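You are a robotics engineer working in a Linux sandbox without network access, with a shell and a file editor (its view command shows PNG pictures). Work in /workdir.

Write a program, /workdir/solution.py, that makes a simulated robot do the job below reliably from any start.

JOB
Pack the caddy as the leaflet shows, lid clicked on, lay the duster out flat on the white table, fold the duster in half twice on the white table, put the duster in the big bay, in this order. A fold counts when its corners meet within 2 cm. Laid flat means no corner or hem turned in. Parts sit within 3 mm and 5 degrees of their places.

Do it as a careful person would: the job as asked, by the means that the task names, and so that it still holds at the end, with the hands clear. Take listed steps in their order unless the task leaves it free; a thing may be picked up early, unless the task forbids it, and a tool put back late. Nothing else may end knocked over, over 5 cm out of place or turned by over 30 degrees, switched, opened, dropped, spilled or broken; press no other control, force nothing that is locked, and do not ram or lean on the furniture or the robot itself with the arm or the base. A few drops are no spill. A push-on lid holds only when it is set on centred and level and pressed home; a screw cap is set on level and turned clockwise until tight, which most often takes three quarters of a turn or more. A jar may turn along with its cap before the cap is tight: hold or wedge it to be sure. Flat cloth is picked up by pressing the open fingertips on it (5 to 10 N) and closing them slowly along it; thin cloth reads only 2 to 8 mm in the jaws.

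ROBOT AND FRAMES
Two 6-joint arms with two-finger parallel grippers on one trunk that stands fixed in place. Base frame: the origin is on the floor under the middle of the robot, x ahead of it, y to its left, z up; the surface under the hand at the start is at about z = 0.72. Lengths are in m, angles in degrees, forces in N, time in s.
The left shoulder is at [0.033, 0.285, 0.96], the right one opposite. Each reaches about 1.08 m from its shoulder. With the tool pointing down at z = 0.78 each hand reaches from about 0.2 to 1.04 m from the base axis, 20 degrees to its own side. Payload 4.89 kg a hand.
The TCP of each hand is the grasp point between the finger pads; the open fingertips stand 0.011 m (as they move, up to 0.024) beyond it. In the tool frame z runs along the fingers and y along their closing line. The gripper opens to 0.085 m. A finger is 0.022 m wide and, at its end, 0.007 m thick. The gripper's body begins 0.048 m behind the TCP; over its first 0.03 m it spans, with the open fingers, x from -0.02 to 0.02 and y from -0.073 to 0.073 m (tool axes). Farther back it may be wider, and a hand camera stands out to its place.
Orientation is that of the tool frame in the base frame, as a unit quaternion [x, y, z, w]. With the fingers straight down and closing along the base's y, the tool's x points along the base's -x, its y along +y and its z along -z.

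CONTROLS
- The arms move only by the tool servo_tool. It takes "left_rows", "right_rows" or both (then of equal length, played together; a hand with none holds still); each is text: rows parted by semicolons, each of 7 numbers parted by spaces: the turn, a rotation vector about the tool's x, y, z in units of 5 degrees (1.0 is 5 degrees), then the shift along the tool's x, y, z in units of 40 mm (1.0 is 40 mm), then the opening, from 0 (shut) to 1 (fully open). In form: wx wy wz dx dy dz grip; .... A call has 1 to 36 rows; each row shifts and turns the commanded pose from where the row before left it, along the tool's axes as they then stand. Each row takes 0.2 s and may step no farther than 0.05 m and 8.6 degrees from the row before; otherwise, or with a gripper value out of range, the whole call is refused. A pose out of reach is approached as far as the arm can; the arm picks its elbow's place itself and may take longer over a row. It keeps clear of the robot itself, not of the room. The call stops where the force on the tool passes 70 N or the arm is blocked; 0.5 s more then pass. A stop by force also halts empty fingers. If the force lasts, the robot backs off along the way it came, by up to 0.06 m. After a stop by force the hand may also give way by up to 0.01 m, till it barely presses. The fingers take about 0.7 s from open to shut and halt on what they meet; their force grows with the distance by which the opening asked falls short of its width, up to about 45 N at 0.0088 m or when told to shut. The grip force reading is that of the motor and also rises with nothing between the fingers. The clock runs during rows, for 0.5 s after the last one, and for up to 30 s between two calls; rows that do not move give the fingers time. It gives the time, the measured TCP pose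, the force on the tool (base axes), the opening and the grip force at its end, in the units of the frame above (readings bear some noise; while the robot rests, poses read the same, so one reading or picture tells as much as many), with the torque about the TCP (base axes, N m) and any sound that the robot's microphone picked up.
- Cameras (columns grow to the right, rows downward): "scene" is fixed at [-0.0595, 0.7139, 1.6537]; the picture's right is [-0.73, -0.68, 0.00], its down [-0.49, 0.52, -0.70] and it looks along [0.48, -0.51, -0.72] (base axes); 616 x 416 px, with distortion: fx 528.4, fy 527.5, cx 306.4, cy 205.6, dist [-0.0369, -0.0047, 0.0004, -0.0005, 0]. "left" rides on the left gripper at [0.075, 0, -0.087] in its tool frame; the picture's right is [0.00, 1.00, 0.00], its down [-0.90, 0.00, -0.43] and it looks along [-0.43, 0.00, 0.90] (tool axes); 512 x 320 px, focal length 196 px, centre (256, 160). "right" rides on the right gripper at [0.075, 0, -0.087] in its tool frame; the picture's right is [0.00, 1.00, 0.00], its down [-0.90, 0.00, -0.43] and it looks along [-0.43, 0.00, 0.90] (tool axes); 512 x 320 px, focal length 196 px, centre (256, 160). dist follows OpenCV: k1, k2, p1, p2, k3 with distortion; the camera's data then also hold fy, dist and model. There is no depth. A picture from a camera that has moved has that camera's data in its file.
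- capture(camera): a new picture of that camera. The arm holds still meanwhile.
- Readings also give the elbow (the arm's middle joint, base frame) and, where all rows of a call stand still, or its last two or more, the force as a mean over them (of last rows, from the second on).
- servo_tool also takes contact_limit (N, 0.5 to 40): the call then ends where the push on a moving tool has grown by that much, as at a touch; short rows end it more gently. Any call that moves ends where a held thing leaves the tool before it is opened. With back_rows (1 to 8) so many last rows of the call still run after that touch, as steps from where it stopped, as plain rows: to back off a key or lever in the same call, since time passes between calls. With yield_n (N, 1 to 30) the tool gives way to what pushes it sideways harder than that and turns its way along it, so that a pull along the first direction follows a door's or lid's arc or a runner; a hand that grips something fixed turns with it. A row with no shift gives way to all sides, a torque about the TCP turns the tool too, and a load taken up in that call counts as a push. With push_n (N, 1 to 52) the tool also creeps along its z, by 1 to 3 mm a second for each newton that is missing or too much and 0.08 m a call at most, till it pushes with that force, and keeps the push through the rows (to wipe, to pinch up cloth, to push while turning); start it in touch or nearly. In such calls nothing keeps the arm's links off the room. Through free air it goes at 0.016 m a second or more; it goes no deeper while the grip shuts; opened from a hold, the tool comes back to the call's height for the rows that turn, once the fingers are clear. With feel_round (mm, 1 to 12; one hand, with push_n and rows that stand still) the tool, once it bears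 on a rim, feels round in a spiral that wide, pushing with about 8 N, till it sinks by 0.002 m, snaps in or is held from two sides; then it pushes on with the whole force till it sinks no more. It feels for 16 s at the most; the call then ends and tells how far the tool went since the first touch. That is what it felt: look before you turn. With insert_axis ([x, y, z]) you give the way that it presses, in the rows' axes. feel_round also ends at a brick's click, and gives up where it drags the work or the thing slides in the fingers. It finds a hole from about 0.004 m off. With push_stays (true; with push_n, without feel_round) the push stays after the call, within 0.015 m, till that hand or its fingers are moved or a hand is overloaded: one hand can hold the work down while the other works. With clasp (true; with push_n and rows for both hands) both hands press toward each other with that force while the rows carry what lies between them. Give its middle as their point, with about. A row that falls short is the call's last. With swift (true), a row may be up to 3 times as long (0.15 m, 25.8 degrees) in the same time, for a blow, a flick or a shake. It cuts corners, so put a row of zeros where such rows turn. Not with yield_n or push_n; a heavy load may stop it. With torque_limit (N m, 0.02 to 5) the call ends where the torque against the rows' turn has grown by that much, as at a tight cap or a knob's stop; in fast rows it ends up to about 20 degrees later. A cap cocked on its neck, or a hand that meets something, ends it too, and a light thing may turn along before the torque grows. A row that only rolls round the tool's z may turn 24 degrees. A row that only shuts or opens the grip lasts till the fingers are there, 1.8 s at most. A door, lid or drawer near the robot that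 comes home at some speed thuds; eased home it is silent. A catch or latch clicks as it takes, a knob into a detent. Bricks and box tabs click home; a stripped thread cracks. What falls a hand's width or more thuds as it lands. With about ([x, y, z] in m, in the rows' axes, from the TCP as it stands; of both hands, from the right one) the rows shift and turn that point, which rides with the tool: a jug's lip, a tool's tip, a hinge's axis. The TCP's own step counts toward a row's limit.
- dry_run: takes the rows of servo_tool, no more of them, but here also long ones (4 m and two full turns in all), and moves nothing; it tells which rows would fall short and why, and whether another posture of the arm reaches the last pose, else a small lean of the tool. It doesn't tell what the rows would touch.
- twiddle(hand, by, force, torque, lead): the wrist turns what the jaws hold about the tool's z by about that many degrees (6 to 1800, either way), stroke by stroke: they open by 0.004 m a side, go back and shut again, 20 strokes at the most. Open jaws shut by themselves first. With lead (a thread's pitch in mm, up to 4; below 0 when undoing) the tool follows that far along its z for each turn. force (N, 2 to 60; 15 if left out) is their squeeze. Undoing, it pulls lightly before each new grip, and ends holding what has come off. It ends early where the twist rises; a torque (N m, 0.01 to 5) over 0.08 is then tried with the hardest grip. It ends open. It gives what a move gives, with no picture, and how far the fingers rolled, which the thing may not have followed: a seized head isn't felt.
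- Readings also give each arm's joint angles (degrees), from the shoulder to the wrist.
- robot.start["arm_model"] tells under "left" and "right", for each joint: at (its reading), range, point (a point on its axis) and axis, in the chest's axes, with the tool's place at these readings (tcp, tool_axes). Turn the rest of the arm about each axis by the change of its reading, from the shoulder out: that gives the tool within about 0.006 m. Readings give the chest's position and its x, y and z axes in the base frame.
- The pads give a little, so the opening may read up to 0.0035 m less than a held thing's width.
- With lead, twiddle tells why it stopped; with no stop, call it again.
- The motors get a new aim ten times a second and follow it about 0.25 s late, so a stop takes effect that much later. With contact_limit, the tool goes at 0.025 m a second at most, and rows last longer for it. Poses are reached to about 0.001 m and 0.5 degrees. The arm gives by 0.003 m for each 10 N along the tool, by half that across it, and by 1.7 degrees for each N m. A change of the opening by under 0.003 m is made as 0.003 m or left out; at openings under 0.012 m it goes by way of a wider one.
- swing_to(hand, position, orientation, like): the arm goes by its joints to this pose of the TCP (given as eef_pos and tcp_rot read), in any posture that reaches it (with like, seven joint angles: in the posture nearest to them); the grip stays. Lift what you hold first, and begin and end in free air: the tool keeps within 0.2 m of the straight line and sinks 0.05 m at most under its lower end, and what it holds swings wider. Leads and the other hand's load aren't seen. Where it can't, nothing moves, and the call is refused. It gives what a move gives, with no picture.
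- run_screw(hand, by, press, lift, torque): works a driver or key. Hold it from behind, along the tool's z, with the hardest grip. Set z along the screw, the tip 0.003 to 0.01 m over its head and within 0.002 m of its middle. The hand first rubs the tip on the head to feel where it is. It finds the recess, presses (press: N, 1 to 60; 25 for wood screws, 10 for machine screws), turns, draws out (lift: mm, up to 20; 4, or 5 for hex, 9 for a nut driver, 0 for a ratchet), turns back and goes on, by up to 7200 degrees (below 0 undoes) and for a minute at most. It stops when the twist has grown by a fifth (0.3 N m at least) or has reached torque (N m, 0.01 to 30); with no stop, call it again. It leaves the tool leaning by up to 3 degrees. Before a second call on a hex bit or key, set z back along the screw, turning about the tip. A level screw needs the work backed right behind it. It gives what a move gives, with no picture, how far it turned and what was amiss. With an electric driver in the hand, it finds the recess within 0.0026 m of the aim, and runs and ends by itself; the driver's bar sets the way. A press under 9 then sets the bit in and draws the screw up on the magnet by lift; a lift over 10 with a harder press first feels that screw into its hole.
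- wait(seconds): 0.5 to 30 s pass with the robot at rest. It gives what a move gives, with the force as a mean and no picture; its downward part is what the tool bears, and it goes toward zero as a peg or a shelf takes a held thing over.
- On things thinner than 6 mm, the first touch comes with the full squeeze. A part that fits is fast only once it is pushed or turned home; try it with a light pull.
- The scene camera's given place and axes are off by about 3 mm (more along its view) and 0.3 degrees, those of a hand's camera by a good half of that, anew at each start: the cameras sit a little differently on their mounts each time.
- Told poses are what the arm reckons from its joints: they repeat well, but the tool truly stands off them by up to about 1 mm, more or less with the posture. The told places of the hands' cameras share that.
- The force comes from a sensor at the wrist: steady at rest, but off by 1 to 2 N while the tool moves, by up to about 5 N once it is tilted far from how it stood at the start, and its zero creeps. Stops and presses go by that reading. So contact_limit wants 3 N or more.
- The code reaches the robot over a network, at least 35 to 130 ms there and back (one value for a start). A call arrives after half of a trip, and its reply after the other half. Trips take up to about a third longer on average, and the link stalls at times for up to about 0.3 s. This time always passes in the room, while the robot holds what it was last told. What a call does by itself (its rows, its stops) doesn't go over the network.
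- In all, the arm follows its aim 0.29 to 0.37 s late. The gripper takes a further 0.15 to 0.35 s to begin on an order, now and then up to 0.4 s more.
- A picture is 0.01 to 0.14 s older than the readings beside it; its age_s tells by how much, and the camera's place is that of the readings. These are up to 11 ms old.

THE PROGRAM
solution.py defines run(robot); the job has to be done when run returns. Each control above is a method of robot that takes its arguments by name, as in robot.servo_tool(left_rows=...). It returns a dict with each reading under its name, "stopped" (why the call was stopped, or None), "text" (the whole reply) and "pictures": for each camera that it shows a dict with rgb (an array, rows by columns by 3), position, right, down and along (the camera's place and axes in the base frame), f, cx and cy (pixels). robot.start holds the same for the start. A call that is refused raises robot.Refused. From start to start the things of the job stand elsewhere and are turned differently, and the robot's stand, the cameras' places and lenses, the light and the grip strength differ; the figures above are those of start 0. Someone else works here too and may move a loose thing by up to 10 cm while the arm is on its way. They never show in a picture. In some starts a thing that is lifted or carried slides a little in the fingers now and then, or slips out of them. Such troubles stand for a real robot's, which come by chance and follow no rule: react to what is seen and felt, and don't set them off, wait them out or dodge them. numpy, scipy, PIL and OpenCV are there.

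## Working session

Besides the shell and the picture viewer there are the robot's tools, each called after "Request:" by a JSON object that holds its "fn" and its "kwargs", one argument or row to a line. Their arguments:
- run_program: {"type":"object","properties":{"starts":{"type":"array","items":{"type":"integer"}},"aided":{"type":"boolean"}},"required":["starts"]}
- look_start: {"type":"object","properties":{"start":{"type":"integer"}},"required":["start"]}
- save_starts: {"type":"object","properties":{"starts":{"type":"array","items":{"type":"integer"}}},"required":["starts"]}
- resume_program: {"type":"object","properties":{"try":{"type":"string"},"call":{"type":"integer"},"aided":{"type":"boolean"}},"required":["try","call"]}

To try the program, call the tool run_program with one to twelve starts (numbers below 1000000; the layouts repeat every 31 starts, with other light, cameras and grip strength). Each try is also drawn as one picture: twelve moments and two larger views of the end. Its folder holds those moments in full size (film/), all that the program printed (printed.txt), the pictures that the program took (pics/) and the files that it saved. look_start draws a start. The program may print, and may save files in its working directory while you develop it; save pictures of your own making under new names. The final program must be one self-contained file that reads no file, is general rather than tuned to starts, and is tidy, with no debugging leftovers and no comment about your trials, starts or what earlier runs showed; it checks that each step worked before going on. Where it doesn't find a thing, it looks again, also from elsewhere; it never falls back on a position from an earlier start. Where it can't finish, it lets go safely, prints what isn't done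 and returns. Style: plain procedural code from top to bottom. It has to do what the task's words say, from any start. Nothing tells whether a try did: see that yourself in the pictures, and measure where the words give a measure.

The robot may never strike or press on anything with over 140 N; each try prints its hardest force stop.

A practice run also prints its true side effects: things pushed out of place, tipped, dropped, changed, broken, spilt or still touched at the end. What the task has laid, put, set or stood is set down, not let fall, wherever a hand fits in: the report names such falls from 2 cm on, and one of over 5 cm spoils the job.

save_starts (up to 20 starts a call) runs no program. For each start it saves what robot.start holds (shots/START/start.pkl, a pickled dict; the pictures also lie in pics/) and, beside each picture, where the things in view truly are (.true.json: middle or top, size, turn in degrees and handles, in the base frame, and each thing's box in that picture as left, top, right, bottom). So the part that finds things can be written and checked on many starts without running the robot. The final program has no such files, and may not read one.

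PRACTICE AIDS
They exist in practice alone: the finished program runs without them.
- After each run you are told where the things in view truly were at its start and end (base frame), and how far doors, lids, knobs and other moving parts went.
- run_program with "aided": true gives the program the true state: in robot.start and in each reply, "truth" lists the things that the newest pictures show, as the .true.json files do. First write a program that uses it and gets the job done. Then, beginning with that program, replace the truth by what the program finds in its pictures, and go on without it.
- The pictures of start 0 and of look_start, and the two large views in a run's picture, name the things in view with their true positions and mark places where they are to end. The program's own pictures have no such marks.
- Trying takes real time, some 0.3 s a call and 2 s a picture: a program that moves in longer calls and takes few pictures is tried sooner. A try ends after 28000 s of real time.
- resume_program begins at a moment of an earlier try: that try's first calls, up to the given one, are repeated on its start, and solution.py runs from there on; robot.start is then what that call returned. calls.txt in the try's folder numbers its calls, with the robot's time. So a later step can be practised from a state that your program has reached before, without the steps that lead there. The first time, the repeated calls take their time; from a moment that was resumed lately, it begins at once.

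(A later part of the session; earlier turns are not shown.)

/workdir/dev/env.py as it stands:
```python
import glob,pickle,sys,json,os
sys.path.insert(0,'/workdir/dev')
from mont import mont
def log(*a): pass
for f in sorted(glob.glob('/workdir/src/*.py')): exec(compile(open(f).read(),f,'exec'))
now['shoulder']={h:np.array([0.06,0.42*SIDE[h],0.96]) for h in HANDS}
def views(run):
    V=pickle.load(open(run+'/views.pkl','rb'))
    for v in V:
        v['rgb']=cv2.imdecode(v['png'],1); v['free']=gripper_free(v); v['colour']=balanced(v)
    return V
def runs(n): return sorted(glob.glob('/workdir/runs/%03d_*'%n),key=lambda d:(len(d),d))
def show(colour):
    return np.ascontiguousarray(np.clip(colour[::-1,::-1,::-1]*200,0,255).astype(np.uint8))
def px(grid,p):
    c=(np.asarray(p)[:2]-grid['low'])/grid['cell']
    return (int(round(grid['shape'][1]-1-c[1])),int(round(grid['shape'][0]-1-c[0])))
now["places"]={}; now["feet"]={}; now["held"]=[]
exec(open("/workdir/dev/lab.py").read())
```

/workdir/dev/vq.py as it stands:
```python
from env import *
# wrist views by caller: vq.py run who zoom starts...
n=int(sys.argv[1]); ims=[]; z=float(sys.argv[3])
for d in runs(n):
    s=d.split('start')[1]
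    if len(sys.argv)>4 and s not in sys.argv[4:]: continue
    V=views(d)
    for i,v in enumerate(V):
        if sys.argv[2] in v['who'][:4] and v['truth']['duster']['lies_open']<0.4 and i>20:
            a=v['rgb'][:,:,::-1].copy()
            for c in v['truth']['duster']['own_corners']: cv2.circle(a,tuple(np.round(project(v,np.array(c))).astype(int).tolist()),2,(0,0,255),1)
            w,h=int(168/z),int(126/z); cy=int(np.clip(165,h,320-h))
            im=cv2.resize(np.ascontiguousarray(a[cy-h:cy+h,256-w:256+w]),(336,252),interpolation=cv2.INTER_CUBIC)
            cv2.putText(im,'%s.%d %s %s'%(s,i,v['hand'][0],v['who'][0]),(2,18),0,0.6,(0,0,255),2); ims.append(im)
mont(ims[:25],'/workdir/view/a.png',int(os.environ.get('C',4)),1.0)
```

View /workdir/view/a.png

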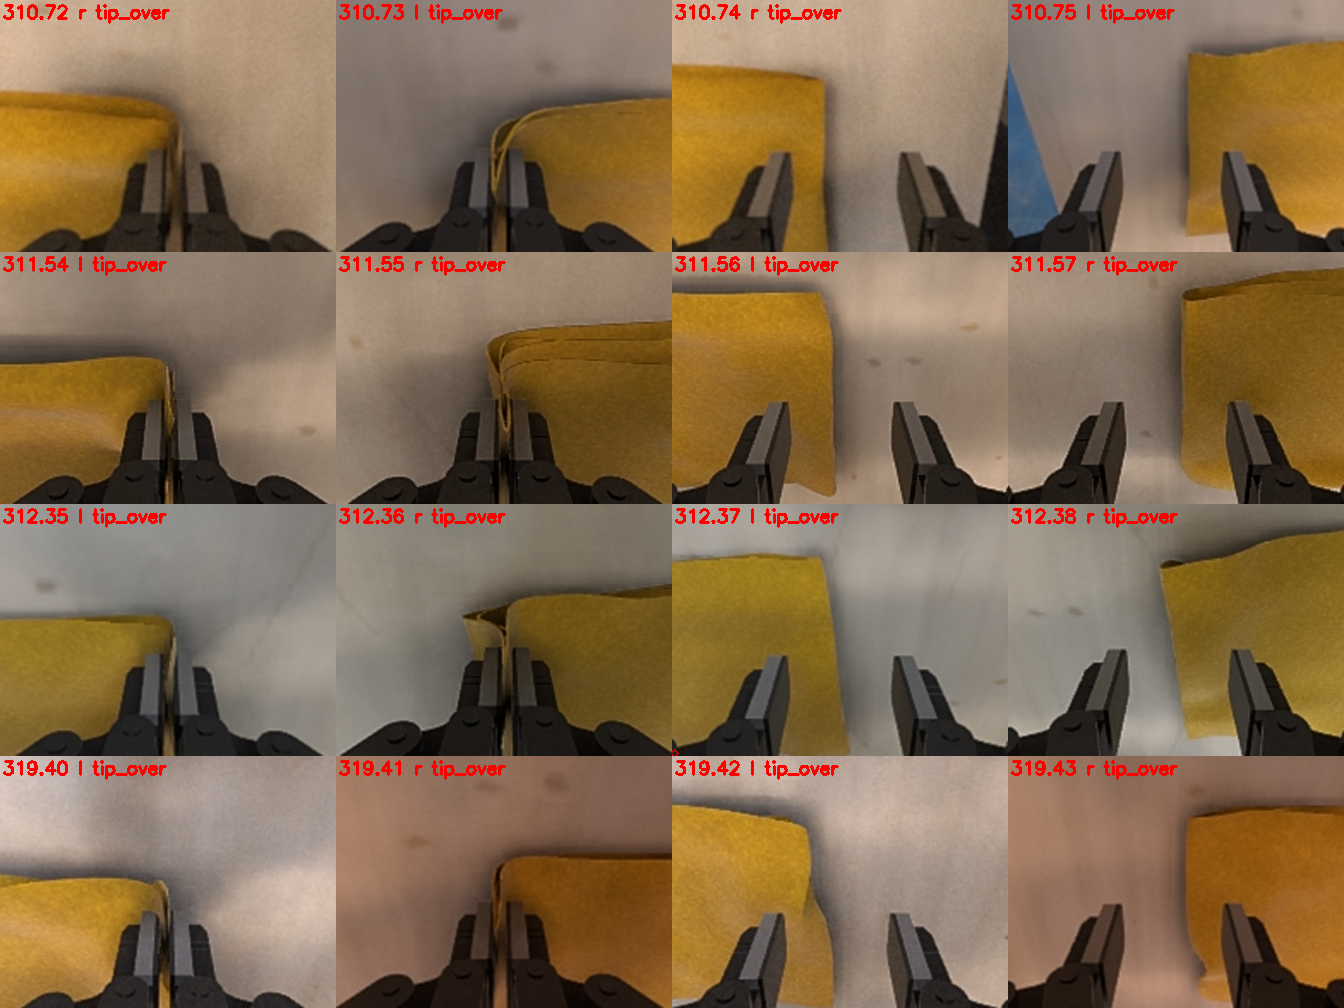

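```bash
cd /workdir/dev; C=5 python3 vq.py 57 put_in_bay 1.0 310 312 319; grep -h -B12 "^PINCH left 0.07 .* 0.0032$" ../runs/057_start310/log.txt | tail -14 | grep -v "^   K" | cut -c1-250
```

```text
#380 692.1 press_evenly<take_hold<put_in_bay {'push_n': 12, 'push_stays': True}  L3[0.3349 -0.2186 0.7372|90.4 1.3 -0.2] F[-0.5, -0.4, 10.6] w0.0712 T[0.21, 0.06, 0.05]
SHARE left 0.0712 0.0015 0.5507 [-0.6, -0.1, 10.9]
#381 693.3 press_evenly<take_hold<put_in_bay {'push_n': 12, 'push_stays': True}  L3[0.3355 -0.2183 0.7372|90.5 1.1 -0.1] F[0.0, -0.1, 12.2] w0.0716 T[0.23, -0.05, 0.03]
SHARE left 0.0716 0.0012 0.4398 [-0.1, 0.2, 12.5]
#382 698.0 in_turns<pinch<take_hold<put_in_bay {'push_n': 12, 'push_stays': True}  L18[0.3656 -0.2192 0.7463|90.3 7.5 -0.5] F[-2.8, -0.7, 11.5] w0.0032 T[0.07, 0.1, 0.02]
#383 699.1 pinch<take_hold<put_in_bay   L2[0.3695 -0.2182 0.7471|90.6 0.3 0.5] F[0.4, -1.6, 3.0] w0.0032 T[0.05, 0.03, 0.0]
#384 700.0 set_jaws<pinch<take_hold<put_in_bay   L1[0.3695 -0.2182 0.7470|90.6 0.3 0.5] F[0.3, -1.5, 2.8] w0.0032 T[0.02, 0.02, -0.02]
PINCH left 0.07 0.0012 [0.0, 0.0] 0.0032
```

View /workdir/view/a.png

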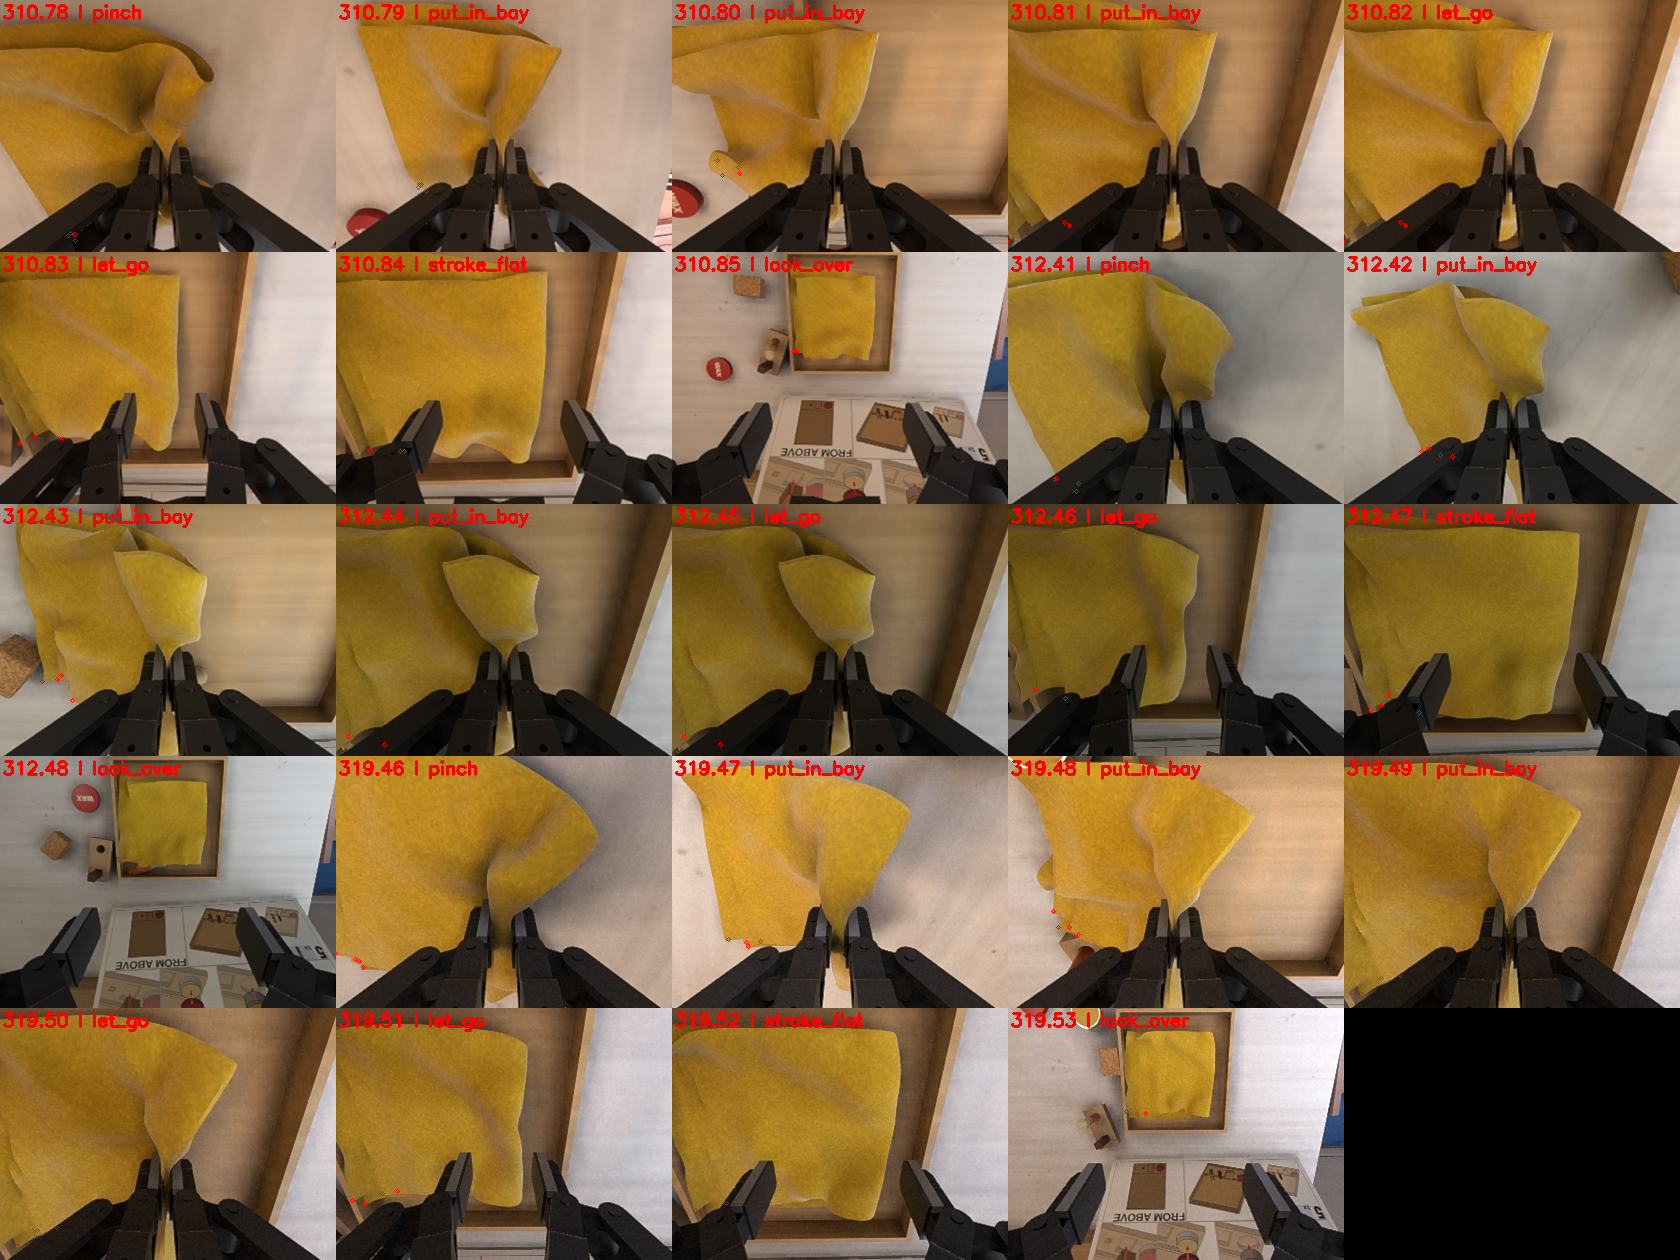

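```bash
cd /workdir; for s in 310 320; do grep -B3 -m2 "force on the tool\|passed\|70 N" runs/057_start$s/log.txt | cut -c1-330; echo; done; awk '/^MEET fold1/{f=1} f' runs/057_start321/log.txt | grep -v "^SHARE\|dry" | tail -32 | cut -c1-235
```

```text
#52 93.6 carry_through<hang_and_lay   L19[0.2335 -0.2213 1.0710|-90.9 -0.5 -7.3] F[0.2, -0.3, -0.5] w0.0024 R19[0.2326 -0.3782 1.0697|89.3 -0.1 7.3] F[-0.1, -0.1, -0.6] w0.0027
   K [[238, -340, 1069], [273, -388, 758], [255, -195, 750], [233, -205, 1053]]
#53 95.2 drawn_taut<hang_and_lay<lay_out_flat {'contact_limit': 3}  L36[0.2335 -0.2150 1.0710|-90.6 -0.0 -7.3] F[0.6, -2.2, -1.4] w0.0024 R36[0.2327 -0.3844 1.0693|89.3 -0.0 7.4] F[-0.3, 1.3, -0.6] w0.0027
   K [[237, -346, 1069], [272, -393, 758], [241, -195, 751], [233, -198, 1053]] stopped in row 5 (right hand): the force on the tool changed by as much as was asked; the commanded pose now lies on the row's line, as far along as the tool got
SPAN 0.1473 0.1552 stopped in row 5 (right hand): the force on the tool changed by as much as was asked; the commanded pose now lies on the row's line, as far along as the tool got

#50 103.3 carry_through<hang_and_lay   L20[0.8730 -0.1276 1.0730|-90.6 30.0 -23.5] F[-1.3, -2.5, 0.0] w0.0021 R20[0.8840 -0.3211 1.0724|88.8 3.3 4.2] F[-1.1, -0.9, -0.2] w0.0021
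   K [[887, -130, 770], [866, -324, 787], [888, -347, 985], [902, -118, 1037]]
#51 105.1 drawn_taut<hang_and_lay<lay_out_flat {'contact_limit': 3}  L33[0.8736 -0.1180 1.0724|-90.7 29.1 -22.5] F[-0.7, -2.7, -0.6] w0.0021 R33[0.8841 -0.3294 1.0717|88.9 3.2 4.3] F[0.5, 0.3, -1.3] w0.0021
   K [[896, -130, 769], [865, -321, 788], [878, -365, 989], [902, -108, 1036]] stopped in row 6 (right hand): the force on the tool changed by as much as was asked; the commanded pose now lies on the row's line, as far along as the tool got
SPAN 0.1806 0.1928 stopped in row 6 (right hand): the force on the tool changed by as much as was asked; the commanded pose now lies on the row's line, as far along as the tool got

#285 528.4 undo_pleat<fold_in_half {'push_n': 12, 'push_stays': True}  R6[0.4223 -0.1379 0.7471|1.3 10.4 0.6] F[-1.1, -0.9, 1.1] w0.0099
   K [[419, 11, 727], [412, -7, 721], [455, -303, 721], [418, -250, 732]]
#286 530.0 in_turns<undo_pleat<fold_in_half {'push_n': 12, 'push_stays': True}  L5[0.5462 -0.1433 0.7471|-178.3 -10.5 -0.6] F[0.3, 4.5, 13.5] w0.0176
   K [[419, 11, 727], [412, -7, 721], [441, -305, 721], [409, -249, 732]]
#287 532.5 in_turns<undo_pleat<fold_in_half {'push_n': 12, 'push_stays': True}  R8[0.4230 -0.1507 0.7458|1.4 10.9 0.4] F[-1.3, 1.2, 13.2] w0.0300
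   K [[417, 8, 726], [411, -10, 721], [451, -316, 721], [419, -269, 732]]
#288 534.6 in_turns<undo_pleat<fold_in_half {'push_n': 12, 'push_stays': True}  L7[0.5461 -0.1553 0.7452|-178.0 -10.8 -0.6] F[-0.5, 4.3, 14.7] w0.0424
   K [[416, 8, 726], [411, -10, 721], [438, -323, 721], [410, -274, 732]]
#289 536.6 in_turns<undo_pleat<fold_in_half {'push_n': 12, 'push_stays': True}  R7[0.4244 -0.1616 0.7426|1.5 10.9 0.6] F[-1.8, 3.3, 12.7] w0.0536
   K [[417, 8, 727], [411, -10, 721], [445, -330, 721], [419, -291, 732]]
#290 539.0 in_turns<undo_pleat<fold_in_half {'push_n': 12, 'push_stays': True}  L5[0.5463 -0.1654 0.7416|-178.3 -10.7 -0.4] F[0.3, 3.9, 12.6] w0.0601
   K [[421, 8, 727], [414, -9, 721], [442, -336, 721], [416, -295, 732]]
#291 541.5 in_turns<undo_pleat<fold_in_half {'push_n': 12, 'push_stays': True}  R6[0.4253 -0.1723 0.7370|1.4 10.8 0.5] F[-0.6, 1.3, 12.7] w0.0741
   K [[418, 0, 727], [412, -17, 721], [442, -337, 721], [421, -306, 732]]
#292 543.0 in_turns<undo_pleat<fold_in_half {'push_n': 12, 'push_stays': True}  L4[0.5448 -0.1711 0.7371|-178.2 -10.9 -0.2] F[1.1, 3.9, 12.6] w0.0748
   K [[416, 1, 727], [412, -17, 721], [439, -341, 721], [419, -308, 732]]
#293 544.1 undo_pleat<fold_in_half   L2[0.5445 -0.1711 0.7908|-178.2 -11.1 -0.6] F[1.0, 0.7, -0.5] w0.0728 R2[0.4253 -0.1728 0.7933|1.4 10.7 0.0] F[-0.6, -0.5, -0.4] w0.0724
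   K [[428, -1, 731], [420, -16, 721], [439, -341, 722], [420, -305, 732]] stopped in row 2 (right hand): the held thing left the tool; the commanded pose is now the measured one
#294 544.9 undo_pleat<fold_in_half   L1[0.5443 -0.1713 0.7973|-178.2 -10.9 -0.2] F[-0.2, 0.5, -0.5] w0.0728 R1[0.4258 -0.1720 0.7964|1.3 10.9 0.4] F[-0.2, -0.7, -0.5] w0.0724
   K [[433, -2, 734], [424, -15, 722], [439, -340, 722], [420, -303, 732]]
HALVES undone (-171 -47 14) (-159 -56 2) (129 -69 12) (167 -51 2)
#295 551.4 overhead<look_at_duster   L29[0.4513 0.4506 1.0792|0.0 0.0 -0.2] F[0.2, 0.4, -0.6] w0.0853 R29[0.4878 -0.0994 1.1331|-89.6 0.0 -6.8] F[0.2, -0.5, -0.8] w0.0853
#296 capture 66 right overhead<look_at_duster<measure_sheet [[0.472, 0.404, 0.891], [0.455, 0.409, 0.861], [0.435, 0.413, 0.788], [0.461, 0.446, 0.842]] 0.13 1.075
#297 552.9 overhead<look_at_duster   L3[0.4496 0.4500 1.0802|0.0 0.2 0.3] F[0.5, -0.2, -0.3] w0.0853 R3[0.4867 -0.0900 1.1623|-90.0 -0.4 -7.2] F[0.2, -0.2, -0.5] w0.0853
#298 capture 67 right overhead<look_at_duster<measure_sheet [[0.469, 0.405, 0.892], [0.452, 0.411, 0.862], [0.433, 0.415, 0.789], [0.458, 0.449, 0.843]] 0.13 1.076
#299 554.5 overhead<look_at_duster   L4[0.4496 0.4499 1.0801|0.0 0.0 -0.1] F[0.6, 0.1, -0.1] w0.0853 R4[0.4870 -0.0659 1.2427|-90.1 0.2 -6.8] F[0.4, -0.3, -0.6] w0.0853
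#300 capture 68 right overhead<look_at_duster<measure_sheet [[0.467, 0.406, 0.892], [0.45, 0.413, 0.863], [0.43, 0.417, 0.789], [0.455, 0.451, 0.844]] 0.13 1.076
TROUBLE the duster is not to be seen
#301 557.0 set_jaws<drop_everything   L2[0.4496 0.4498 1.0800|0.0 0.0 -0.1] F[0.6, -0.3, -0.3] w0.0603 R2[0.4873 -0.0660 1.2437|-90.1 0.2 -6.8] F[0.2, -0.1, -0.8] w0.0603
   K [[468, 418, 884], [450, 426, 855], [430, 429, 781], [455, 464, 836]]
#302 557.9 drop_everything   L1[0.4496 0.4498 1.0800|0.0 0.0 -0.1] F[0.4, 0.2, -0.2] w0.0603 R1[0.4873 -0.0660 1.2437|-90.1 0.2 -6.8] F[0.2, -0.6, -0.5] w0.0603
   K [[468, 418, 884], [450, 426, 855], [430, 429, 781], [455, 463, 836]]
```

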